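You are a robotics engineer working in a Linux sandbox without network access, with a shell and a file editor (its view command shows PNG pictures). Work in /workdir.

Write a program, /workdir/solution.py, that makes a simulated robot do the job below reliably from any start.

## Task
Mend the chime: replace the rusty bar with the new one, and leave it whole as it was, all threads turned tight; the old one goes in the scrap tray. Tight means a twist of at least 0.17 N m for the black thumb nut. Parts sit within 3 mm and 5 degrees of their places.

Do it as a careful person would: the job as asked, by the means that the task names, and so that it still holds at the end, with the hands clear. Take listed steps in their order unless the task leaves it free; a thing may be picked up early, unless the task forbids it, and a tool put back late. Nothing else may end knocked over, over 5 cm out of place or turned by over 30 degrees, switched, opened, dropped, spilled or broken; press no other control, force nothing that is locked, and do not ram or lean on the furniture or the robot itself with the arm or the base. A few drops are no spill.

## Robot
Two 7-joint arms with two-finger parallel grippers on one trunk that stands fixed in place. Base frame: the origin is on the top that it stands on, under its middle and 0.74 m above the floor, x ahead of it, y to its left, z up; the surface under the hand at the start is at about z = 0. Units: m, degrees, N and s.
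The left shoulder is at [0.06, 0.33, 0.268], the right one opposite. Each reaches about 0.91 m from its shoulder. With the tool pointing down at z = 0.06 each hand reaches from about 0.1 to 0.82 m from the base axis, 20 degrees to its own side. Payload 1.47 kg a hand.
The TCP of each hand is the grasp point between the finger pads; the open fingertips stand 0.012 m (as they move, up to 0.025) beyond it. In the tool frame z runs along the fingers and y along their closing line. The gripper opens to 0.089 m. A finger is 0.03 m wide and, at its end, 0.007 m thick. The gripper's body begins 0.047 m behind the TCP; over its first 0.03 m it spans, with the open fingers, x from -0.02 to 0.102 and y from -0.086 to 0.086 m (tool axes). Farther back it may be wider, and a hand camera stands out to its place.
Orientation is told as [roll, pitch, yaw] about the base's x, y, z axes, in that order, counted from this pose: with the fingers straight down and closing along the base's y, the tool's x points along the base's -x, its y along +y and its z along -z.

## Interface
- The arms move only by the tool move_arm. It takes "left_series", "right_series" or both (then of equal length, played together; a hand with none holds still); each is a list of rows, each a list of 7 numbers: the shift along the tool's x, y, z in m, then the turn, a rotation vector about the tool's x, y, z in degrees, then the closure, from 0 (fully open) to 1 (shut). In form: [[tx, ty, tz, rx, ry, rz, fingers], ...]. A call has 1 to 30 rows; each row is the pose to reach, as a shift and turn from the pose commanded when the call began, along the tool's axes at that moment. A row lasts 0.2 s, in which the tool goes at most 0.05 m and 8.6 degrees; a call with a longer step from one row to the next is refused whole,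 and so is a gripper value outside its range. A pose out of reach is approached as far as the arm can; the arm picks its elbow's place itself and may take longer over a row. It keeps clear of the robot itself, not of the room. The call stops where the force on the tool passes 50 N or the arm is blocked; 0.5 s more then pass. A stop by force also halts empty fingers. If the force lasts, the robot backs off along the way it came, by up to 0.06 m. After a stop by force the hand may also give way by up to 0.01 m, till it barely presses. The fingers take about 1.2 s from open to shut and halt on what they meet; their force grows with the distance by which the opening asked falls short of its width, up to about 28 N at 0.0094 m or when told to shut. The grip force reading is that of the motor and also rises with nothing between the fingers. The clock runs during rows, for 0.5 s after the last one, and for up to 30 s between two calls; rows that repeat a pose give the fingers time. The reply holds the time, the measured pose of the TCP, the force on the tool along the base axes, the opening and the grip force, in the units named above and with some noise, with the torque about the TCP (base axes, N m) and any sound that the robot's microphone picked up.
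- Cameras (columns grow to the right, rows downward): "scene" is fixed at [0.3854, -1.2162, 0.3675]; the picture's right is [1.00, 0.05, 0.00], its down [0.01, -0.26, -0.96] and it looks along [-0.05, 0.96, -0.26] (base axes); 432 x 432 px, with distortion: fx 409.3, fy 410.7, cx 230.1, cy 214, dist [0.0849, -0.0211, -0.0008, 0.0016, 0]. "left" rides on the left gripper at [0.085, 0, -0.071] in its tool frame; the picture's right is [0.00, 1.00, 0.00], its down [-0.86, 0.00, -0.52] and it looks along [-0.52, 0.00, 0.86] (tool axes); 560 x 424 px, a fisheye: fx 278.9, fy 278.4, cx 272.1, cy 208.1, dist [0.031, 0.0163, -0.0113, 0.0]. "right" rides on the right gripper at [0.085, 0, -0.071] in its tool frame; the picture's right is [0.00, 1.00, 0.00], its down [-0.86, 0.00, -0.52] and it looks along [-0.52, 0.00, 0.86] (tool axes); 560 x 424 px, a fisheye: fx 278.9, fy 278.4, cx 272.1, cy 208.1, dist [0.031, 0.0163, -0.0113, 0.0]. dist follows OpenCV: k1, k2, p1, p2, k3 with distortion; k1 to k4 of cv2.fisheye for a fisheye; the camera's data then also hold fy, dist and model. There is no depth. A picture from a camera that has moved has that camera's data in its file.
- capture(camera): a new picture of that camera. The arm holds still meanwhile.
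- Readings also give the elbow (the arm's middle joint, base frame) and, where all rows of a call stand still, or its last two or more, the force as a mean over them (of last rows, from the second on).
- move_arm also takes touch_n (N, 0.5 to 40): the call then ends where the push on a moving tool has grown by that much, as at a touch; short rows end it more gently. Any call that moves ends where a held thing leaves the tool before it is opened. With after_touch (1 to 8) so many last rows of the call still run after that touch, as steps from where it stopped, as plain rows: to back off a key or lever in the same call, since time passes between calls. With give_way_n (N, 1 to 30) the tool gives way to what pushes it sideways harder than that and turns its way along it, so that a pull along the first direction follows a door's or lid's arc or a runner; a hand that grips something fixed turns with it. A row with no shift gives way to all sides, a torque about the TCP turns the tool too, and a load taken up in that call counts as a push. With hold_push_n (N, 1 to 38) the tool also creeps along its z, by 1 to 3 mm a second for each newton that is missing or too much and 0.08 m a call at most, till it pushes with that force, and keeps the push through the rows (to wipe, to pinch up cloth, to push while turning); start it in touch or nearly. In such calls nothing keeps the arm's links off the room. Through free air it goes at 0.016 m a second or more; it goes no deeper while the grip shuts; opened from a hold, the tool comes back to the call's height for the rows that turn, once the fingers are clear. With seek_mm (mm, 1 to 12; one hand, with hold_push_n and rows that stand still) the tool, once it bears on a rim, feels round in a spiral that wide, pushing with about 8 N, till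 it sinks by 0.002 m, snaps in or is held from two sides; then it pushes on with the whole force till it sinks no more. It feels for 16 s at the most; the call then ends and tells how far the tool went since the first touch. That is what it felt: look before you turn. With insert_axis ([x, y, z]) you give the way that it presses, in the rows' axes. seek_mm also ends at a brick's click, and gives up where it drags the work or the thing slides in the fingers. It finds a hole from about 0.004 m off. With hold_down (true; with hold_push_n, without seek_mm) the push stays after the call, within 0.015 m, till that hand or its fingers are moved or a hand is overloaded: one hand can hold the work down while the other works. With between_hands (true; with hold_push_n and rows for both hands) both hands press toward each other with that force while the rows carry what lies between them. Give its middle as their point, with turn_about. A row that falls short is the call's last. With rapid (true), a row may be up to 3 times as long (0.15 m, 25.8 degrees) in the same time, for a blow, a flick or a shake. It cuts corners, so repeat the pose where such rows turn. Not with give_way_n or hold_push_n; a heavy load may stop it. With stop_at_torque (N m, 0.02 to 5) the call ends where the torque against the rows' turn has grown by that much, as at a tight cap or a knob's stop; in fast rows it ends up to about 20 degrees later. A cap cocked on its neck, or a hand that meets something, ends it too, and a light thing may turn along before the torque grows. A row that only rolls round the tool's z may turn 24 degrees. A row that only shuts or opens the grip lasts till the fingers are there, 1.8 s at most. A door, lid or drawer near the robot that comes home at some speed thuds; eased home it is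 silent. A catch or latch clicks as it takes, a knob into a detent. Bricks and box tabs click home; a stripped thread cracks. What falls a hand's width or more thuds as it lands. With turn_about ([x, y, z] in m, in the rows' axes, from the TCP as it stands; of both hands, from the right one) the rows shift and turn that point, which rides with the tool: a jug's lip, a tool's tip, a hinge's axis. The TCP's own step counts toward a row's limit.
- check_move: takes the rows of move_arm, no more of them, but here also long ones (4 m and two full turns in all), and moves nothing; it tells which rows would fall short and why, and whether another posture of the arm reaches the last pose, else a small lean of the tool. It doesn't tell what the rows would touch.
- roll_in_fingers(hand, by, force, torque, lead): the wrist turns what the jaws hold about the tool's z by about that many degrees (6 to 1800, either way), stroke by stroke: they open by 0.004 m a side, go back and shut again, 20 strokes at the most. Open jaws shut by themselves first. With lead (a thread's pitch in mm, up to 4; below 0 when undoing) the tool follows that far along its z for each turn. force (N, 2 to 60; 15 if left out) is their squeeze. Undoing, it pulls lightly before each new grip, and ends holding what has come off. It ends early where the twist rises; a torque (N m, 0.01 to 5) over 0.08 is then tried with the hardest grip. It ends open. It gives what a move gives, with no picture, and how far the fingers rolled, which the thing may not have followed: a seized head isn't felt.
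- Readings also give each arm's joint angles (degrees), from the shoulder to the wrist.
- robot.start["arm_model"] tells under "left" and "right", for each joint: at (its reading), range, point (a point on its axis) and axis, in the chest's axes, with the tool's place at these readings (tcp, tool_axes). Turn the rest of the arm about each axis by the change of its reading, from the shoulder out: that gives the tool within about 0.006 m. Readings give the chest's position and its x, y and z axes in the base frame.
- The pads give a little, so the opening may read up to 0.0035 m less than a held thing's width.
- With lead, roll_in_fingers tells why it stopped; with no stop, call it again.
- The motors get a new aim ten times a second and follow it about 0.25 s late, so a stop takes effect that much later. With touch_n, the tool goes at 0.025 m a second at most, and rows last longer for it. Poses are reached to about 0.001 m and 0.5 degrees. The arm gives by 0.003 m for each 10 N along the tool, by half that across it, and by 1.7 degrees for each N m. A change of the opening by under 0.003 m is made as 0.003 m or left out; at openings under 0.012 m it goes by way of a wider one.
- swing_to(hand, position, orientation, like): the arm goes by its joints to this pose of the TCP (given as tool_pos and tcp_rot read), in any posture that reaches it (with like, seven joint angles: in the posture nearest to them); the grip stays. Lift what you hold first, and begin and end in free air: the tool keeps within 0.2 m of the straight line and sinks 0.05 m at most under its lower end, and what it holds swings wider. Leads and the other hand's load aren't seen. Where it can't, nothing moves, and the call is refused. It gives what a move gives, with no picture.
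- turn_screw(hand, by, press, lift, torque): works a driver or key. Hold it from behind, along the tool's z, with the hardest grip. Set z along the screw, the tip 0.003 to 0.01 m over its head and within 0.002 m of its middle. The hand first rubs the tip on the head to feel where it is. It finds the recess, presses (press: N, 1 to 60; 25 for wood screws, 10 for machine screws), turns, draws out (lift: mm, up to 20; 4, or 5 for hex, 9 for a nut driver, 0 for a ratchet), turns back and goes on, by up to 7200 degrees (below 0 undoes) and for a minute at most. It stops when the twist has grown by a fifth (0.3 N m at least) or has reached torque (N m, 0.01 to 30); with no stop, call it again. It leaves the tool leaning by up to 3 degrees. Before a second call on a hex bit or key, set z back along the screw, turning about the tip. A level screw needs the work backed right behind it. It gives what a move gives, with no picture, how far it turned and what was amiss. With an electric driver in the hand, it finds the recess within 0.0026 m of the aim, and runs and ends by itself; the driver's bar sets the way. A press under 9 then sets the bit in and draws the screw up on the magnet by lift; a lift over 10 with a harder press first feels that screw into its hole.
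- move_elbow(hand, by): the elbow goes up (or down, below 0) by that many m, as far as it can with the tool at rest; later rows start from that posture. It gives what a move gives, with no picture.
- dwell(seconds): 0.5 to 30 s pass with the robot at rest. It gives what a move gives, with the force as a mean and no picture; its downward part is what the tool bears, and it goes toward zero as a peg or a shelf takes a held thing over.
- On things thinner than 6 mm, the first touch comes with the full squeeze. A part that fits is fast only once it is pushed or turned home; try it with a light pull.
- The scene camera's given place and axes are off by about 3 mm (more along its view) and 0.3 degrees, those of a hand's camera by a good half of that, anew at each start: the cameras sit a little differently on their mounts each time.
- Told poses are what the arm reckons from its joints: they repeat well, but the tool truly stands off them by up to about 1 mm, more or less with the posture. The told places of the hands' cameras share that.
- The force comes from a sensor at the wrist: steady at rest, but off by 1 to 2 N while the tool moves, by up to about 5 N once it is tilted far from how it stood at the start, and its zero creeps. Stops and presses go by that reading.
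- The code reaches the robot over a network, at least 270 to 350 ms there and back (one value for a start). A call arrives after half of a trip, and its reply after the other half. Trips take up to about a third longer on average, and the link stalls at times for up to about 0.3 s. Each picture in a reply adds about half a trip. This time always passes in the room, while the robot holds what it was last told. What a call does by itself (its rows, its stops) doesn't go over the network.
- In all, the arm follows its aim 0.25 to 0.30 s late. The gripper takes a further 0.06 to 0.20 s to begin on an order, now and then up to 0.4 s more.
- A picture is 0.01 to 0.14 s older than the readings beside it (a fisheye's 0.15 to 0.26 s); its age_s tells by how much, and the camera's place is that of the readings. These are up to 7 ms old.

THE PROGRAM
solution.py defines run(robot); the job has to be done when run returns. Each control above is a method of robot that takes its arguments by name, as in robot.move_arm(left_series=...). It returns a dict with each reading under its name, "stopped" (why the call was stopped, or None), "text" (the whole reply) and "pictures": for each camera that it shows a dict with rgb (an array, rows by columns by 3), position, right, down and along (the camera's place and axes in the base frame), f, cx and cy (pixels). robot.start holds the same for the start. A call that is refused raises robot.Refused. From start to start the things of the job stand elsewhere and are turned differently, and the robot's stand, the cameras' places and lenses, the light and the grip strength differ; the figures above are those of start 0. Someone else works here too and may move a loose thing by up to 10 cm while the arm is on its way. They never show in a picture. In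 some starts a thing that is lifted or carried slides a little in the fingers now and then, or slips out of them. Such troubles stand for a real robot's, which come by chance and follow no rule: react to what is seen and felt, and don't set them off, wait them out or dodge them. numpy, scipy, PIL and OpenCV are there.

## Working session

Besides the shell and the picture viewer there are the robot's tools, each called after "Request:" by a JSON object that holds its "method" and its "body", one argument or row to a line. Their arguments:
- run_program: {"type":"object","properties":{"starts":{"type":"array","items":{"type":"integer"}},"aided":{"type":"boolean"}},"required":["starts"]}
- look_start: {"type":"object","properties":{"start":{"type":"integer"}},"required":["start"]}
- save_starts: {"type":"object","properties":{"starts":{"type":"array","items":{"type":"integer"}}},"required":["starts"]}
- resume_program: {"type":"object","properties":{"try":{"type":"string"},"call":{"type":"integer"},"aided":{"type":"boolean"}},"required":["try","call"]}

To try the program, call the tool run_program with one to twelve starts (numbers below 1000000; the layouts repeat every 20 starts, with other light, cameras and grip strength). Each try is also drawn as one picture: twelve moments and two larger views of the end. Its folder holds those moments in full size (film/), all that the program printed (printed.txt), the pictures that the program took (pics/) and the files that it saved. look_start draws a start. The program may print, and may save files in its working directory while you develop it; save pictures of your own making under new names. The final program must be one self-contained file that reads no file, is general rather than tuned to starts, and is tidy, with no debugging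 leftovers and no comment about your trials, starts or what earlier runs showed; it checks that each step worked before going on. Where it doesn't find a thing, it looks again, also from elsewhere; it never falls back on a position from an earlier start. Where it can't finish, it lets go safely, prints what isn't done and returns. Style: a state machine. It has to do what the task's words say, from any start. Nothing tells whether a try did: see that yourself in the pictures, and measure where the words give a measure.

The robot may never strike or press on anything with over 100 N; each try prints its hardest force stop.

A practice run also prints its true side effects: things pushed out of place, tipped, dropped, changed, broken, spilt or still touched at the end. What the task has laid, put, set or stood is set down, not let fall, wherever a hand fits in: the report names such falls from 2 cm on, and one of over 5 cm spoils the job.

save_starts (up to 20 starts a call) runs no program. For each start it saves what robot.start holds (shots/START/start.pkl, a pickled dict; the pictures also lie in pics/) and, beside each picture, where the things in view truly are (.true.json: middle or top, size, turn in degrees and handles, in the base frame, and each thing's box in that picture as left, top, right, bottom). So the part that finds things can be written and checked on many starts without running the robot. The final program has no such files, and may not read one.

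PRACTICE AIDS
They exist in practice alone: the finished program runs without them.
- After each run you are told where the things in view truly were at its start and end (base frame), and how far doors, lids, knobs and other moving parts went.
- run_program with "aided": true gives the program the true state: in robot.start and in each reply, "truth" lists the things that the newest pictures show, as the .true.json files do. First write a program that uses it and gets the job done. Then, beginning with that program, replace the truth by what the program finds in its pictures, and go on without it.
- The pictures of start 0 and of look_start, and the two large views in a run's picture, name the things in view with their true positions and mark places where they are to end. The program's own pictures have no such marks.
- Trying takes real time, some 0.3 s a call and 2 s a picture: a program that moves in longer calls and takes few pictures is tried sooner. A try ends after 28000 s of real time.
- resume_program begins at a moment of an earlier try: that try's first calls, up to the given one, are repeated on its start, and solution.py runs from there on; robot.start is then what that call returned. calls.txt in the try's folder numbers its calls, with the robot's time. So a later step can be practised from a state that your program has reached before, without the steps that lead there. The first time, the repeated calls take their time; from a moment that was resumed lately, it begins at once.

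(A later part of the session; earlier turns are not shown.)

```bash
cd /workdir && sed -n 225,275p job.py; echo -------; cat shapes.py; echo ------; cat dev.py c1.py; cat ed.py build.sh res.sh
```

```text
        if not in_sight or span(item.pose.p - seen) > 0.003:
            raise Setback(f"the {name} is no longer where it was")
        arm.fingers(0.0)
        if not 0.55 * grip.width < arm.read("grip_width") < 1.2 * grip.width:
            arm.fingers(grip.opening)
            item.lost, item.misses = True, item.misses + 1
            raise Setback(f"the fingers missed the {name}")
        if item.thing is NUT and item.pose.tilt < 15:
            item.pose = Pose.level(item.pose.p, arm.heading)
        item.misses = 0
        arm.take(item)
        self.look(arm)

    def fetch(self, arm, item, heading):
        """Finds an item, takes it and lifts it free, unless it is in the hand; False where it is fast."""
        if arm.load is not item:
            if item.lost:
                self.search(item)
            else:
                self.find(arm, item, heading)
            self.grasp(arm, item, heading)
            if arm.feel(UP * 0.012, 7, step=0.002):
                arm.fingers(item.thing.grip.opening)
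        return arm.load is item

    def lower(self, arm, support, place, gap, within=0.0005):
        """Lines the load up over its place on a support and lowers it till it touches.

        Gives the load's pose as seen from that place.
        """
        for _ in range(6):
            goal = support.pose.then(place).shifted(UP * gap)
            miss = goal.sees(arm.load.pose)
            if span(miss.p) > 0.01:
                self.carry(arm, goal)
            elif span(miss.p) < within and abs(miss.p[2]) < 0.002 and angle_of(miss.R) < 1000 * within:
                break
            else:
                arm.settle(arm.carrying(goal.shifted(UP * max(miss.p[2], 0.0))), 0.7 * within)
                if miss.p[2] > 0.002 and arm.feel(-UP * miss.p[2], 4, step=0.004):
                    arm.shift(UP * 0.01, rest=1)
            view = self.look(arm)
            if support.thing and not self.sight(view, support) and support is self.tray:
                raise Setback("the scrap tray is no longer where it was")
        else:
            if span(miss.p) > 4 * within or miss.p[2] > 0.005:
                raise Setback(f"the {arm.load.thing.name} could not be lined up")
        arm.feel(-UP * (gap + 0.006), 2.5)
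        view = self.look(arm)
        if support.thing:
            self.sight(view, support)
-------


# ---------------------------------------------------------------- the things of the job
# Each has its origin in the middle of its foot and its x (called u) along its length.

Thing = namedtuple("Thing", "name shape pattern grain yaws play grip", defaults=(ON_TOP, None))
# height: of the TCP over the foot; across: the hand's heading against the length;
# clear: how high the foot is carried over the chime; play: how it may shift in the fingers
Grip = namedtuple("Grip", "height length width opening across clear play")

LEDGE, SEAT, STUD_TOP, CARD_REST, TRAY_FLOOR = 0.018, 0.050, 0.061, 0.0172, 0.004
STUD_U, BAR_V, BAR_THICK = 0.0455, 0.046, 0.004
NUT_RADIUS, NUT_HEAD = 0.0125, 0.011
HALF_TURN = range(0, 180, 5)


def cover_shape(foot):
    top = foot + 0.06
    return [Part("pale", (0.1045, 0.0755), (foot, top), step=0.005),
            Part("wood", (0.02, 0.06), (top, top + 0.018), bevel=0.003),
            *(Part("shade", (0.0014, 0.05), (top + 0.0004,) * 2, (side * (0.04 + 0.009 * k), 0.0),
                   fine=True, step=0.02) for side in (-1, 1) for k in range(7))]


def cover_pattern(foot):
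    return [Patch("pale", foot + 0.06, (0.1, 0.072), hole=(0.03, 0.08)),
            Patch("wood", foot + 0.078, (0.018, 0.058)),
            Patch("pale", 0.0, (0.19, 0.13), hole=(0.15, 0.1), weight=-0.5)]


def open_chime(brass_v):
    """The chime without its cover; the parts that come off only hide what lies behind them."""
    shape = [BOARD,
             Part("pale", (0.1005, 0.0713), (LEDGE, 0.0246), bevel=0.002),
             Part("brass", (0.086, 0.014), (SEAT, SEAT + BAR_THICK), (0.0, brass_v)),
             Part(None, (0.077, 0.015), (SEAT, SEAT + BAR_THICK), (0.0, -brass_v)),
             *(Part(None, (0.083, 0.02), (0.024, 0.042), (0.0, v)) for v in (-BAR_V, BAR_V)),
             Part(None, (0.025, 0.026), (0.024, 0.046)),
             *(Part("black" if v == brass_v else None, NUT_RADIUS, (0.06, 0.07), (u, v), bevel=0.0005)
               for u in (-STUD_U, STUD_U) for v in (-BAR_V, BAR_V))]
    pattern = [Patch("brass", SEAT + BAR_THICK, (0.085, 0.013), (0.0, brass_v), weight=0.5),
               Patch("wood", LEDGE, (0.148, 0.088), hole=(0.104, 0.09)),
               Patch("wood", LEDGE, (0.17, 0.11), hole=(0.153, 0.093), weight=-1.0)]
    return Thing("chime", shape, pattern, 0.004, range(0, 360, 5))


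def bar(name, kind, opening):
    return Thing(name, [Part(kind, (0.076, 0.014), (0.0, BAR_THICK), step=0.005)],
                 [Patch(kind, BAR_THICK, (0.075, 0.013)),
                  Patch(kind, BAR_THICK, (0.09, 0.026), hole=(0.079, 0.017), weight=-1.0)],
                 0.002, range(0, 180, 4), ON_TOP,
                 Grip(0.0185, 0.152, 0.028, opening, 0, 0.078, (0.003, 0.001, 0.003, 0.01, 0.05, 0.01)))


BOARD = Part("wood", (0.15, 0.09), (0.0, LEDGE), bevel=0.003, step=0.006)
CLOSED_CHIME = Thing("chime", [BOARD, *cover_shape(LEDGE)], cover_pattern(LEDGE), 0.004, HALF_TURN)
COVER = Thing("cover", cover_shape(0.0), cover_pattern(0.0), 0.004, HALF_TURN, ON_TOP,
              Grip(0.0855, 0.1, 0.04, 0.07, 90, 0.087, (0.003, 0.003, 0.006, 0.05, 0.05, 0.05)))
OLD_BAR, NEW_BAR = bar("rusty bar", "rust", 0.037), bar("new bar", "steel", 0.046)
NUT = Thing("thumb nut",
            [Part("black", NUT_RADIUS, (0.006, 0.016), bevel=0.0005, step=0.002),
             Part("black", 0.0075, (0.0, 0.007), bevel=0.0005, step=0.002),
             *(Part("shade", 0.0032, (z, z), fine=True, step=0.0013) for z in (0.0, 0.016))],
            [Patch("black", NUT_HEAD, (0.009, 0.009)),
             Patch("black", NUT_HEAD, (0.022, 0.022), hole=(0.015, 0.015), weight=-1.0)],
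            0.0015, [0], ON_TABLE, Grip(0.0265, 0.0, 0.025, 0.038, 0, 0.074, (0.0002, 0.001, 0.003, SET, SET, SET)))
TRAY = Thing("scrap tray", [Part("red", (0.1, 0.055), (0.021, 0.025), bevel=0.002)],
             [Patch("red", 0.025, (0.098, 0.053)),
              Patch("red", 0.025, (0.12, 0.075), hole=(0.104, 0.059), weight=-1.0)], 0.004, HALF_TURN)


def recognise(views, thing, around, radius, foot=0.0):
    """The best fit of a thing that stands level near a place at this height, or None."""
    fits = [(score, fit(views, thing.shape, guess, thing.play)) for view in views
            for guess, score in seek([view], thing.pattern, around, radius, foot, thing.grain, thing.yaws)]
    fits = [(score * found.share, found) for score, found in fits if found.sound]
    return max(fits, key=lambda pair: pair[0])[1] if fits else None


def nut_attitudes(pose):
    """The ways in which a nut may lie whose head is where that of this one is."""
    yield pose
    for tilt in (0, 180, 25, 50, 90, 135):
        for way in range(0, 360, 45) if tilt % 180 else [0]:
            axes = Rotation.from_euler("yz", [tilt, way], degrees=True).as_matrix()
            yield Pose(pose.out(UP * NUT_HEAD) - NUT_HEAD * axes[:, 2], axes)


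def refit(views, thing, guess):
    """The best fit of a thing at any tilt, from a rough guess."""
    if thing is NUT:
        fits = (fit(views, NUT.shape, pose, ANY_WAY, (5, 3)) for pose in nut_attitudes(guess))
        return fit(views, NUT.shape, max(fits, key=lambda found: found.matched).pose, ANY_WAY, (3, 2))
    found = fit(views, thing.shape, guess, ANY_WAY, (12, 6, 3, 2))
    roll = math.atan2(*found.pose.R[2, 1:])
    if thing is not COVER and abs(roll) < 0.22:  # a bar's shaded side passes for a slight roll
        return found._replace(pose=found.pose.nudged([0.0, 0.0, -0.014 * abs(roll), -roll, 0.0, 0.0]))
    return found


def locate(views, thing, around, radius):
    """The best fit of a thing that lies near a place at any height and tilt, or None."""
    seeds = [seed for foot in np.arange(0.0, 0.07, 0.012)
             for seed in seek(views, thing.pattern, around, radius, foot, thing.grain, thing.yaws)]
    spread = (0.004, 0.004, 0.008, SET, SET, SET) if thing is NUT else (0.01, 0.006, 0.012, 0.3, 0.2, 0.1)
    guesses = []
    for guess, _ in sorted(seeds, key=lambda seed: -seed[1]):
        if all(np.linalg.norm(guess.p - other.p) > 0.02 for other in guesses):
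            guesses.append(guess)
    fits = [refit(views, thing, climb(views, thing.pattern, guess, spread)) for guess in guesses[:3]]
    return max((found for found in fits if found.sound), key=lambda found: found.matched, default=None)
------


# ================================================================ development logging (not in the final program)
import pickle, traceback, re as _re, sys as _sys
_log = open('log.txt', 'w'); _print = print
np.set_printoptions(precision=1, suppress=True, linewidth=200, floatmode='fixed')
def L(*a): _print(*a, file=_log, flush=True)
def print(*a): L('!!', *a)
DEV = dict(n=0, truth=None, job=None, calls=0, state='', drops=Counter(), budget={}, hazard=0.05, stop=None, resume=None, salt=0)
def _stack():
    f = _sys._getframe(); names = []
    while f: names.append(f.f_code.co_name); f = f.f_back
    return names
class Proxy:
    def __init__(s, r): s._r = r; s.Refused = r.Refused; s.start = r.start
    def __getattr__(s, name):
        def call(**kw):
            a = kw.get('hand') or kw.get('camera') or ('left' if 'left_series' in kw else 'right')
            job = DEV['job']; arm = [x for x in job.arms if x.name == a][0]; key = DEV['state']; k = None
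            if name == 'move_arm' and arm.load and len(kw) == 1 and 'carry' in _stack() and DEV['drops'][key] < DEV['budget'].get(key, 0):
                rows = kw[a + '_series']; k = next((k for k in range(min(26, len(rows))) if DEV['rng'].random() < DEV['hazard'] * (0.15 if abs(rows[-1][2]) > 0.7 * np.linalg.norm(rows[-1][:3]) else 1)), None)
            if k is not None:
                DEV['drops'][key] += 1
                s._r.move_arm(**{a + '_series': rows[:k] + [r[:6] + [1 - (arm.load.thing.grip.width + .008) / WIDE] for r in (rows[k:] + rows[-1:] * 4)[:4]]}); DEV['calls'] += 1
                r = dict(s._r.move_arm(**{a + '_series': [[0, 0, 0, 0, 0, 0, 1]]})); r['stopped'] = 'the held thing left the tool'; r['text'] += '\nINJECTED: the held thing left the tool'
            else:
                r = getattr(s._r, name)(**kw)
            DEV['calls'] += 1
            if name == 'capture':
                DEV['truth'] = r.get('truth'); DEV['n'] += 1
                tag = [n for n in _stack() if n not in ('call', 'look', 'new', '_stack', 'look_from', 'look_round')][0]
                pickle.dump(dict(pic=r['pictures'][a], truth=r.get('truth'), arm=a, mount=arm.mount.copy(), chime=job.chime and (job.chime.pose.p, job.chime.pose.R), read={k: v for k, v in arm.reply.items() if k not in ('pictures', 'truth', 'arm_model')}), open(f"{DEV['n']:03d}_{tag}.pkl", 'wb'))
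                return r
            ex = [_re.sub(r"; the commanded pose.*", "", l).replace('the force on the tool changed by as much as was asked', 'TOUCH')[:150] for l in r['text'].split('\n') if not l.startswith(('left_', 'right_', 'clock', 'chest')) and 'joints allow' not in l]
            o = {k: v for k, v in kw.items() if not k.endswith('series') and k not in ('hand', 'position', 'orientation', 'like')}
            p = np.array(r[a + '_tool_pos']); p = job.chime.pose.into(p) if job.chime else p
            L('  .' if not (o or ex) else '  *', DEV['calls'], a[0], r['clock'], p * 1000, 'F', r[a + '_ft_force'], 'Mz', r[a + '_moment'][2], 'w', r[a + '_grip_width'], 'J', [int(x) for x in r[a + '_joint angles']], o or '', *ex)
            return r
        return call
NAMES = {'chime': 'door chime base', 'cover': 'chime cover', 'thumb nut': 'black thumb nut'}
def err(item):
    ts = [t for t in DEV['truth'] or [] if t['name'] == NAMES.get(item.thing.name, item.thing.name) and 'centre' in t]
    if not ts: return ''
    c = item.pose.out(UP * ts[0]['size'][2] / 2)
    t = min(ts, key=lambda t: span(np.array(t['centre']) - c))
    return f"err {(c - t['centre']) * 1000} yaw {wrap(item.pose.yaw - t['yaw'], 180):.1f} truetilt {t['tilt']}"
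def where(item):
    job = DEV['job']; q = job.chime.pose.sees(item.pose) if item is not job.chime else item.pose
    return f"{item.thing.name} {q.p * 1000} yaw {q.yaw:.1f} tilt {q.tilt:.1f}" + (f" axis {bearing(q.R[:, 2]):.0f}" if q.tilt > 4 else '')
_fit = fit
def fit(*a, **k):
    r = _fit(*a, **k); DEV.setdefault('fits', []).append(round(float(r.share), 2)); return r
_locate = locate
def locate(views, thing, around, radius):
    r = _locate(views, thing, around, radius)
    pickle.dump(dict(n=DEV['n'], count=len(views), thing=thing.name, around=around, radius=radius, clear=[np.packbits(v.clear > .5) for v in views], found=r and (r.pose.p, r.pose.R)), open(f"loc_{DEV['n']:03d}.pk", 'wb'))
    L(f" #{DEV['n']} locate", thing.name, r and f"{r.matched} {r.share:.2f} {where(Item(thing, r.pose))} {err(Item(thing, r.pose))}"); return r
_search = Workplace.search
def _new_search(self, item):
    _search(self, item); L(f" #{DEV['n']} FOUND", DEV['fits'][-1], where(item), err(item))
Workplace.search = _new_search
def _wrapm(cls, name, after):
    old = getattr(cls, name)
    def new(self, *a, **k):
        DEV['fits'] = []
        r = old(self, *a, **k); after(self, r, *a); return r
    new.__name__ = name
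    setattr(cls, name, new)
_wrapm(Workplace, 'sight', lambda s, r, view, item, *a: L(f" #{DEV['n']} sight", r, DEV['fits'][:5], where(item), err(item)))
_wrapm(Workplace, 'look', lambda s, r, arm: arm.load and L(f" #{DEV['n']} held", DEV['fits'], arm.hold.p * 1000, where(arm.load), err(arm.load)))
_wrapm(Workplace, 'calibrate', lambda s, r, arm, *a: L(f" #{DEV['n']} calibrated", arm.name, DEV['fits'][-1], arm.mount * 1000, 'bias', arm.bias * 1000, err(s.chime)))
_wrapm(Workplace, 'lower', lambda s, r, *a: L(" lowered", r.p * 1000, round(r.yaw, 1), round(r.tilt, 1)))
_wrapm(Job, 'nut_on_stud', lambda s, r, *a: L(f" #{DEV['n']} on stud", DEV['fits'][-1:], r and (where(Item(NUT, r)), err(Item(NUT, r)))))
_wrapm(Job, 'free_spot', lambda s, r, *a: L(" spot", s.chime.pose.into(r.p) * 1000, where(s.tray), err(s.tray), where(s.new_bar), err(s.new_bar)))
def _things(): return {k: v for k, v in globals().items() if isinstance(v, Thing)}
class _Dump(pickle.Pickler):
    def persistent_id(s, o):
        if isinstance(o, Proxy): return 'robot'
        if isinstance(o, Thing): return next((k for k, v in _things().items() if v is o), 'open')
        if isinstance(o, type) and o.__name__ in ('Pose', 'Item', 'Arm'): return 'class ' + o.__name__
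class _Load(pickle.Unpickler):
    def persistent_load(s, k): return DEV['robot'] if k == 'robot' else open_chime(BAR_V) if k == 'open' else globals()[k.split()[-1]]
_init = Job.__init__
def _new_init(self, robot):
    DEV['job'], DEV['robot'] = self, robot
    if DEV['resume']:
        import io, base64
        state, DEV['calls'], DEV['n'], fields = _Load(io.BytesIO(base64.b64decode(DEV['resume']))).load()
        robot.start = fields['arms'][0].reply; _init(self, robot); vars(self).update(fields); self.find_chime = getattr(self, state)
    else: _init(self, robot)
    DEV['rng'] = np.random.default_rng(int(1e4 * np.abs(self.arms[0].read('tool_pos')).sum()) + int(10 * np.abs(self.arms[1].read('joint angles')).sum()) + DEV['salt'])
    globals().get('SETUP', lambda j: None)(self)
Job.__init__ = _new_init
def _state(name):
    old = getattr(Job, name)
    def new(self):
        L('==', name, 'call', DEV['calls']); DEV['state'] = name
        if name == DEV['stop']: return None
        for a in self.arms: a.reply = {k: v for k, v in a.reply.items() if k not in ('pictures', 'truth', 'arm_model')}
        _Dump(open(f"state_{DEV['calls']:04d}.pk", 'wb')).dump((name, DEV['calls'], DEV['n'], {k: v for k, v in vars(self).items() if not callable(v)}))
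        return old(self)
    new.__name__ = name
    setattr(Job, name, new)
for _n, _f in list(vars(Job).items()):
    if callable(_f) and _f.__code__.co_argcount == 1 and _f.__name__ == _n and not _n.startswith('_') and _n not in ('back_off', 'give_up', 'nut_on_stud', 'free_spot', 'nut_place', 'undone'): _state(_n)
_run = run
def run(robot):
    try: _run(Proxy(robot))
    except Exception: L(traceback.format_exc()); _print(traceback.format_exc()[-300:])
PATIENCE = 18
def SETUP(job):
    DEV['budget'] = dict(lay_nut_aside=3, scrap_old_bar=1, seat_new_bar=2, start_nut=2); DEV['hazard'] = 0.09; DEV['stop'] = 'snug_nut'
def sub(path, old, new):
    s=open(path).read(); assert s.count(old)==1,(path,old,s.count(old)); open(path,'w').write(s.replace(old,new))
def between(path, a, b, new):
    s=open(path).read(); i=s.index(a); j=s.index(b,i) if b else len(s); open(path,'w').write(s[:i]+new+s[j:])
#!/bin/bash
# ./build.sh [extra files]   e.g. ./build.sh dev.py
cd /workdir; cat head.py see.py shapes.py arm.py job.py "$@" > solution.py; python -c "import ast;ast.parse(open('solution.py').read())"; wc -l solution.py
#!/bin/bash
# ./res.sh RUN_DIR CALL [extra files] : builds a solution that resumes at that state snapshot
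cd /workdir; echo "DEV['resume'] = '$(base64 -w0 runs/$1/state_$(printf %04d $2).pk)'" > tmp/resume.py; shift; shift; ./build.sh dev.py "$@" tmp/resume.py
```

```bash
cd /workdir && cat see.py; cat rep.py
```

```text
# ---------------------------------------------------------------- pictures

CAMERA = Pose([0.085, 0.0, -0.071], [[0.0, -0.85607, -0.51687], [1.0, 0.0, 0.0], [0.0, -0.51687, 0.85607]])

# Ranges of log(R/G) and of log(B/G), taken against the green of the table.
HUES = {
    "green": ((-0.30, 0.14), (-0.35, 0.20)),
    "wood": ((0.41, 0.84), (-1.70, -0.06)),
    "pale": ((0.15, 0.44), (-0.10, 0.45)),
    "steel": ((0.15, 0.44), (-0.05, 0.45)),
    "brass": ((0.25, 0.60), (-3.00, -0.25)),
    "rust": ((0.79, 1.35), (-4.00, -0.45)),
    "red": ((1.15, 6.00), (-0.45, 3.00)),
}


def ramp(x, low, high):
    return np.clip((x - low) / (high - low), 0.0, 1.0)


def within(x, low, high, soft):
    return ramp(np.minimum(x - low, high - x), -soft, soft)


def sample(image, pixels):
    """Values of an image at pixel places of shape (rows, columns, 2); zero outside."""
    return cv2.remap(image, np.ascontiguousarray(pixels, np.float32), None, cv2.INTER_LINEAR)


class View:
    """One picture of a hand's fisheye camera, with the fingers and the hand masked out."""

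    def __init__(self, picture, mount, opening):
        self.lens, self.mount = picture, mount
        self.told = Pose(picture["position"],
                         np.column_stack([picture["right"], picture["down"], picture["along"]]))
        self.tool = self.told.then(CAMERA.inverse())
        self.rgb = cv2.GaussianBlur(picture["rgb"].astype(np.float32), (0, 0), 0.6)
        logs = np.log(self.rgb + 2.0)
        tone = np.dstack([logs[..., 0] - logs[..., 1], logs[..., 2] - logs[..., 1],
                          np.log(self.rgb.mean(axis=2) + 2.0)])
        table = (tone[..., 0] < -0.15) & (tone[..., 1] < 0.05) & (self.rgb[..., 1] > 40)
        self.tone = tone - (np.median(tone[table], axis=0) if table.sum() > 500
                            else np.float32([-0.3, -0.2, 4.6]))
        self.maps = {}
        self.clear = np.ones(self.rgb.shape[:2], np.float32)
        self.mask_hand(opening)

    @property
    def camera(self):
        return self.told.nudged(self.mount)

    def project(self, points, camera=None):
        x, y, z = np.moveaxis((camera or self.camera).into(points), -1, 0)
        off = np.hypot(x, y) + 1e-12
        angle = np.arctan2(off, z)
        bent = angle * np.polyval([*self.lens["dist"][3::-1], 1.0], np.minimum(angle, 1.2) ** 2)
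        return np.stack([self.lens["cx"] + self.lens["f"] * x * bent / off,
                         self.lens["cy"] + self.lens["fy"] * y * bent / off], axis=-1)

    def mask(self, points, margin=3):
        """Leaves the outline of these base-frame points out of all later searches."""
        hull = cv2.convexHull(np.round(self.project(points)).astype(np.int32))
        cv2.fillConvexPoly(self.clear, hull, 0.0)
        cv2.polylines(self.clear, [hull], True, 0.0, 2 * margin)

    def mask_hand(self, opening):
        rows, columns = np.indices(self.clear.shape)
        off = np.hypot(columns - self.lens["cx"], rows - self.lens["cy"])
        self.clear[off > 1.06 * self.lens["f"]] = 0.0
        self.clear[int(self.project(self.tool.out([0.028, 0.0, -0.047]))[1]):] = 0.0
        self.clear[:2] = self.clear[:, :2] = self.clear[:, -2:] = 0.0
        gap = opening / 2
        tip = 0.025 - 0.013 * (opening / 0.089) ** 3
        pad = [(x, gap + y, tip - z) for x in (-0.015, 0.015)
               for y, z in ((0, 0), (0.007, 0), (0, 0.045), (0.018, 0.045))]
        link = [(x, y, z) for x in (-0.016, 0.016) for y, z in
                ((gap + 0.004, tip - 0.04), (gap + 0.02, tip - 0.04), (gap + 0.045, -0.045),
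                 (gap + 0.045, -0.06), (gap + 0.004, -0.06))]
        for side in (-1, 1):
            for piece in (pad, link):
                self.mask(self.tool.out(np.array(piece) * [1, side, 1]), margin=2)

    def likeness(self, kind, points):
        """From -1 (unlike) to 1 (like this kind) at a grid of base-frame points; 0 where unseen."""
        pixels = self.project(points)
        return (2 * np.clip(sample(self[kind], pixels), 0, 1) - 1) * sample(self.clear, pixels)

    def __getitem__(self, kind):
        """How much each pixel looks like this kind of surface."""
        if kind not in self.maps:
            red, blue, light = np.moveaxis(self.tone, -1, 0)
            if kind == "shade":
                value = -2.0 * light
            elif kind == "black":
                value = 0.3 - 2.0 * light - 2.0 * np.hypot(red - 0.3, blue - 0.2)
            else:
                value = within(red, *HUES[kind][0], 0.05) * within(blue, *HUES[kind][1], 0.1)
                if kind in ("pale", "steel"):
                    value *= ramp(light, -0.7, -0.3)
            self.maps[kind] = np.ascontiguousarray(value, np.float32)
        return self.maps[kind]


# ---------------------------------------------------------------- shapes

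class Part:
    """An upright block or cylinder, or a flat mark, told from its surroundings by its kind."""

    def __init__(self, kind, half, heights, middle=(0.0, 0.0), bevel=0.0, fine=False, step=0.004):
        self.kind, self.heights, self.bevel, self.fine = kind, heights, bevel, fine
        self.middle, self.round = np.array([*middle, np.mean(heights)]), np.isscalar(half)
        if self.round:
            count = max(12, round(2 * math.pi * half / step))
            self.outward = sides = np.array([toward(360.0 * k / count) for k in range(count)])
            rim = plan = sides * half
        else:
            sides, rim, outward = np.array([toward(90 * k) for k in range(4)]), [], []
            for k, normal in enumerate(sides):
                length = half[1 - k % 2] - min(0.003, 0.15 * min(half)) - bevel
                count = max(1 if fine else 16, round(2 * length / step))
                for share in (2 * np.arange(count) + 1) / count - 1:
                    rim.append(normal * half[k % 2] + np.cross(UP, normal) * length * share)
                    outward.append(normal)
            self.outward, plan = np.array(outward), (sides + np.roll(sides, 1, axis=0)) * [*half, 0.0]
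        self.rim = self.middle * FLAT + rim
        self.corners = np.vstack([plan + at_height(self.middle, z) for z in heights])
        self.faces = np.vstack([sides, UP, -UP])
        self.bounds = (self.corners @ self.faces.T).max(axis=0) + 0.0005 * (1 - 2 * np.abs(self.faces[:, 2]))

    def outline(self, eye):
        """Points of the silhouette as the eye sees it, and the way that it runs at each."""
        side = np.sum((eye - self.rim) * self.outward, axis=1)
        low, high = self.heights[0] + self.bevel, self.heights[1] - self.bevel
        points, ways = [], []
        for z, cap_shows in ((high, eye[2] > high), (low, eye[2] < low)):
            slant = np.arctan2(side, abs(eye[2] - z))[:, None]
            rounded = self.outward * (np.cos(slant) - 1) - UP * np.sign(eye[2] - z) * np.sin(slant)
            points.append((self.rim + UP * z + self.bevel * rounded)[(side > 0) != cap_shows])
            ways.append(np.cross(UP, self.outward)[(side > 0) != cap_shows])
        if self.round:
            flanks = self.rim[(side > 0) != np.roll(side > 0, 1)]
            for z in np.arange(low + 0.002, high - 0.001, 0.0025):
                points.append(flanks + UP * z)
                ways.append(np.tile(UP, (len(flanks), 1)))
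        return np.vstack(points), np.vstack(ways)

    def holds(self, points):
        return (points @ self.faces.T < self.bounds).all(axis=1)

    def hides(self, points, eye, behind=0.0):
        """Which points have this part before them, or no more than so far behind them."""
        if self.heights[0] == self.heights[1]:
            return np.zeros(len(points), bool)
        rays = (eye - points) / np.linalg.norm(eye - points, axis=1)[:, None]
        rates = rays @ self.faces.T + 1e-12
        ends = (self.bounds - points @ self.faces.T) / rates
        return np.where(rates < 0, ends, -behind).max(axis=1) < np.where(rates > 0, ends, np.inf).min(axis=1)


def corners(shape):
    return np.vstack([part.corners for part in shape])


# ---------------------------------------------------------------- fitting shapes to pictures

Edges = namedtuple("Edges", "view points normals marks visible")


class Fit(namedtuple("Fit", "pose matched share doubt")):
    """A pose, the outline points that it matches, their share and the doubt (m) about its place."""

    @property
    def sound(self):
        return self.share > 0.55 and self.doubt < 0.0015


FREE, SET, TILT = 0.02, 1e-5, 0.2
ON_TOP = (FREE, FREE, 0.0005, 0.002, 0.002, TILT)
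ON_TABLE = (FREE, FREE, SET, 0.002, 0.002, TILT)
ANY_WAY = (FREE, FREE, FREE, TILT, TILT, TILT)
MOUNT_PLAY = (0.002, 0.002, 0.005, 0.004, 0.004, 0.004)


def find_edges(view, shape, pose, reach):
    """Looks across the shape's expected outline, up to reach pixels, for the true one."""
    eye = pose.into(view.camera.p)
    offsets = np.arange(-reach - 2.5, reach + 2.6, 0.5)
    points, normals, marks, visible = [], [], [], 0
    for part in shape:
        if part.kind is None or (part.fine and reach > 4):
            continue
        rim, ways = part.outline(eye)
        here = view.project(pose.out(rim))
        seen = sample(view.clear, here[None])[0] > 0.99
        for other in shape:
            if other is not part:
                seen &= ~other.hides(rim, eye, behind=0.03 * (other.kind == part.kind))
        if not seen.any():
            continue
        rim, here = rim[seen], here[seen]
        along = view.project(pose.out(rim + 1e-4 * ways[seen])) - here
        along /= np.linalg.norm(along, axis=1)[:, None]
        normal = along[:, ::-1] * [1, -1]
        outward = view.project(pose.out(rim + 0.01 * (rim - part.middle))) - here
        normal *= np.sign(np.sum(outward * normal, axis=1))[:, None]
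        line = here[:, None] + offsets[:, None] * normal[:, None]
        colour = sum(sample(view.rgb, line + k * along[:, None]) for k in (-1, 0, 1)) / 3
        likeness = sample(view[part.kind], line)
        slope = np.linalg.norm(colour[:, 2:] - colour[:, :-2], axis=2)[:, 3:-3]
        left, peak, right = slope[:, :-2], slope[:, 1:-1], slope[:, 2:]
        drop = likeness[:, 1:-9] - likeness[:, 9:-1]
        if part.kind == "steel":
            shade = sample(view["shade"], line)
            drop = np.maximum(drop, likeness[:, 1:-9] * np.minimum(2 * np.abs(shade[:, 1:-9] - shade[:, 9:-1]), 0.7))
        good = (peak >= left) & (peak > right) & (peak > 1.5) & (drop > 0.3) \
            & (sample(view.clear, line)[:, 5:-5] > 0.99)
        score = good * np.sqrt(peak) * np.minimum(drop, 1.0) / (1 + (offsets[5:-5] / reach) ** 2)
        best = np.arange(len(rim)), score.argmax(axis=1)
        bend = np.minimum(left[best] - 2 * peak[best] + right[best], -1e-6)
        shift = offsets[5:-5][best[1]] + 0.25 * (left[best] - right[best]) / bend
        hit = good[best]
        points.append(rim[hit])
        normals.append(normal[hit])
        marks.append((here + shift[:, None] * normal)[hit])
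        visible += len(rim)
    if not points:
        return Edges(view, np.zeros((0, 3)), np.zeros((0, 2)), np.zeros((0, 2)), 0)
    return Edges(view, np.vstack(points), np.vstack(normals), np.vstack(marks), visible)


def fit(views, shape, guess, play=ON_TOP, reaches=(10, 6, 3, 2), axes=np.eye(3), calibrate=False):
    """Moves the shape, within its play along these axes, until its outline lies on the edges seen.

    With calibrate, the camera's seat on the hand is corrected as well.
    """
    mount, frame = views[0].mount, Pose(guess.p, axes)
    attitude = frame.sees(guess)
    scale = np.array([*play, *MOUNT_PLAY] if calibrate else play)
    state = np.concatenate([np.zeros(6), mount])[:len(scale)] / scale

    def placed(state):
        return frame.nudged((state * scale)[:6]).then(attitude)

    def misses(state):
        pose, seat = placed(state), (state * scale)[6:] if calibrate else mount
        return np.concatenate([
            np.sum((e.view.project(pose.out(e.points), e.view.told.nudged(seat)) - e.marks) * e.normals, axis=1)
            for e in edges])

    for reach in reaches:
        edges = [find_edges(view, shape, placed(state), reach) for view in views]
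        for width in (reach / 2, reach / 3, reach / 4, reach / 4):
            miss = misses(state)
            slopes = np.column_stack([(misses(state + 1e-3 * unit) - miss) / 1e-3
                                      for unit in np.eye(len(state))])
            weight = 1 / (1 + (miss / width) ** 2) ** 2
            stiffness = slopes.T @ (slopes * weight[:, None]) + np.eye(len(state))
            state = state - np.linalg.solve(stiffness, slopes.T @ (weight * miss) + state)
        if calibrate:
            mount[:] = (state * scale)[6:]
    spread = np.linalg.inv(stiffness)[:2, :2] * np.outer(scale[:2], scale[:2])
    matched = np.sum(np.abs(misses(state)) < 1.0)
    return Fit(placed(state), matched, matched / max(1, sum(e.visible for e in edges)),
               math.sqrt(np.linalg.eigvalsh(spread)[-1]))


class Patch(namedtuple("Patch", "kind z half middle hole weight", defaults=((0.0, 0.0), (0.0, 0.0), 1.0))):
    """A level rectangle, less its hole, that shows a kind of surface (or, weighted below 0, does not)."""

    def holds(self, plan):
        off = np.abs(plan - self.middle)
        return (off < self.half).all(axis=-1) & ~(off < self.hole).all(axis=-1)

    def points(self):
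        shares = np.arange(300)[:, None] * [0.7548777, 0.5698403] % 1
        plan = (2 * shares - 1) * self.half + self.middle
        return np.insert(plan[self.holds(plan)][:120], 2, self.z, axis=1)


def seek(views, pattern, around, radius, foot=0.0, grain=0.003, yaws=range(0, 180, 5), count=3):
    """The level poses near a place at which a pattern of coloured patches matches best."""
    size = max(np.hypot(*np.add(patch.half, np.abs(patch.middle))) for patch in pattern)
    inner, border = round(radius / grain), math.ceil(size / grain)
    line = np.arange(-inner - border, inner + border + 1) * grain
    grid = np.dstack([*np.meshgrid(line, line), np.zeros((len(line),) * 2)]) + at_height(around, foot)
    plans = [np.mean([view.likeness(patch.kind, grid + UP * patch.z) for view in views], axis=0)
             for patch in pattern]
    stencil = np.dstack(np.meshgrid(line[inner:-inner], line[inner:-inner]))
    scores = np.zeros((len(yaws), 2 * inner + 1, 2 * inner + 1))
    for score, yaw in zip(scores, yaws):
        for patch, plan in zip(pattern, plans):
            inside = patch.holds(stencil @ Pose.level(UP, yaw).R[:2, :2]).astype(np.float32)
            score += patch.weight * cv2.matchTemplate(plan, inside, cv2.TM_CCORR) / inside.sum()
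    scores /= sum(abs(patch.weight) for patch in pattern)
    found, apart = [], max(2, round(0.02 / grain))
    for _ in range(count):
        turn, row, column = np.unravel_index(scores.argmax(), scores.shape)
        if scores[turn, row, column] < 0.35:
            break
        found.append((Pose.level(grid[row + border, column + border], yaws[turn]), scores[turn, row, column]))
        scores[:, max(0, row - apart):row + apart + 1, max(0, column - apart):column + apart + 1] = -1
    return found


def climb(views, pattern, guess, spread):
    """Shifts and tilts a pattern from a guess to where it matches best (the cross-entropy method)."""
    random, samples = np.random.default_rng(0), [patch.points() for patch in pattern]
    middle, scatter = np.zeros(6), np.diag(spread) ** 2
    for _ in range(16):
        changes = random.multivariate_normal(middle, scatter, 150)
        turns = Rotation.from_rotvec(-changes[:, 3:]).as_matrix()
        scores = sum(patch.weight * view.likeness(patch.kind, guess.out(points @ turns + changes[:, None, :3]))
                     .mean(axis=1) for patch, points in zip(pattern, samples) for view in views)
        best = changes[np.argsort(scores)[-20:]]
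        middle, scatter = best.mean(axis=0), 0.7 * np.cov(best.T) + 0.3 * scatter
    return guess.nudged(middle)
# compact report of setbacks and searches:  rep.py RUN [starts]
import re,sys,glob
for f in sorted(glob.glob(f'runs/{sys.argv[1]}_*/log.txt')):
    if sys.argv[2:] and f.split('start')[1].split('/')[0] not in sys.argv[2:]: continue
    print('---',f.split('/')[1]); last=''; seen={}
    for l in open(f):
        l=l.rstrip()
        if l.startswith('=='): last=l
        if ' FOUND ' in l or ('locate' in l and 'None' in l):
            l=re.sub(r'\s+',' ',l).replace('FOUND ','').replace('thumb nut','nut').replace('rusty bar','old').replace('new bar','new').replace('truetilt','T').replace('[ ','[')
            l=re.sub(r'(-?\d+)\.\d\b',r'\1',l)
            if ' nut ' in l: l=re.sub(r' yaw \S+','',l)
        elif l.startswith('!!') or 'Error' in l or 'STOP' in l or ('stopped' in l and 'TOUCH' not in l and 'left the tool' not in l and 'come off' not in l and 'twist at the wrist' not in l):
            l='  '+re.sub(r'!! [a-z ]+: ','!! ',l)[:170].replace('from the fingers','')+' @'+last[3:].replace(' call','')
        else: continue
        k=re.sub(r'#\d+|\d\.\d+|@.*| err.*','',l); seen[k]=seen.get(k,0)+1
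        if seen[k]<=2 or 'slipped' in l: print(l)
    print('  last',last)
```

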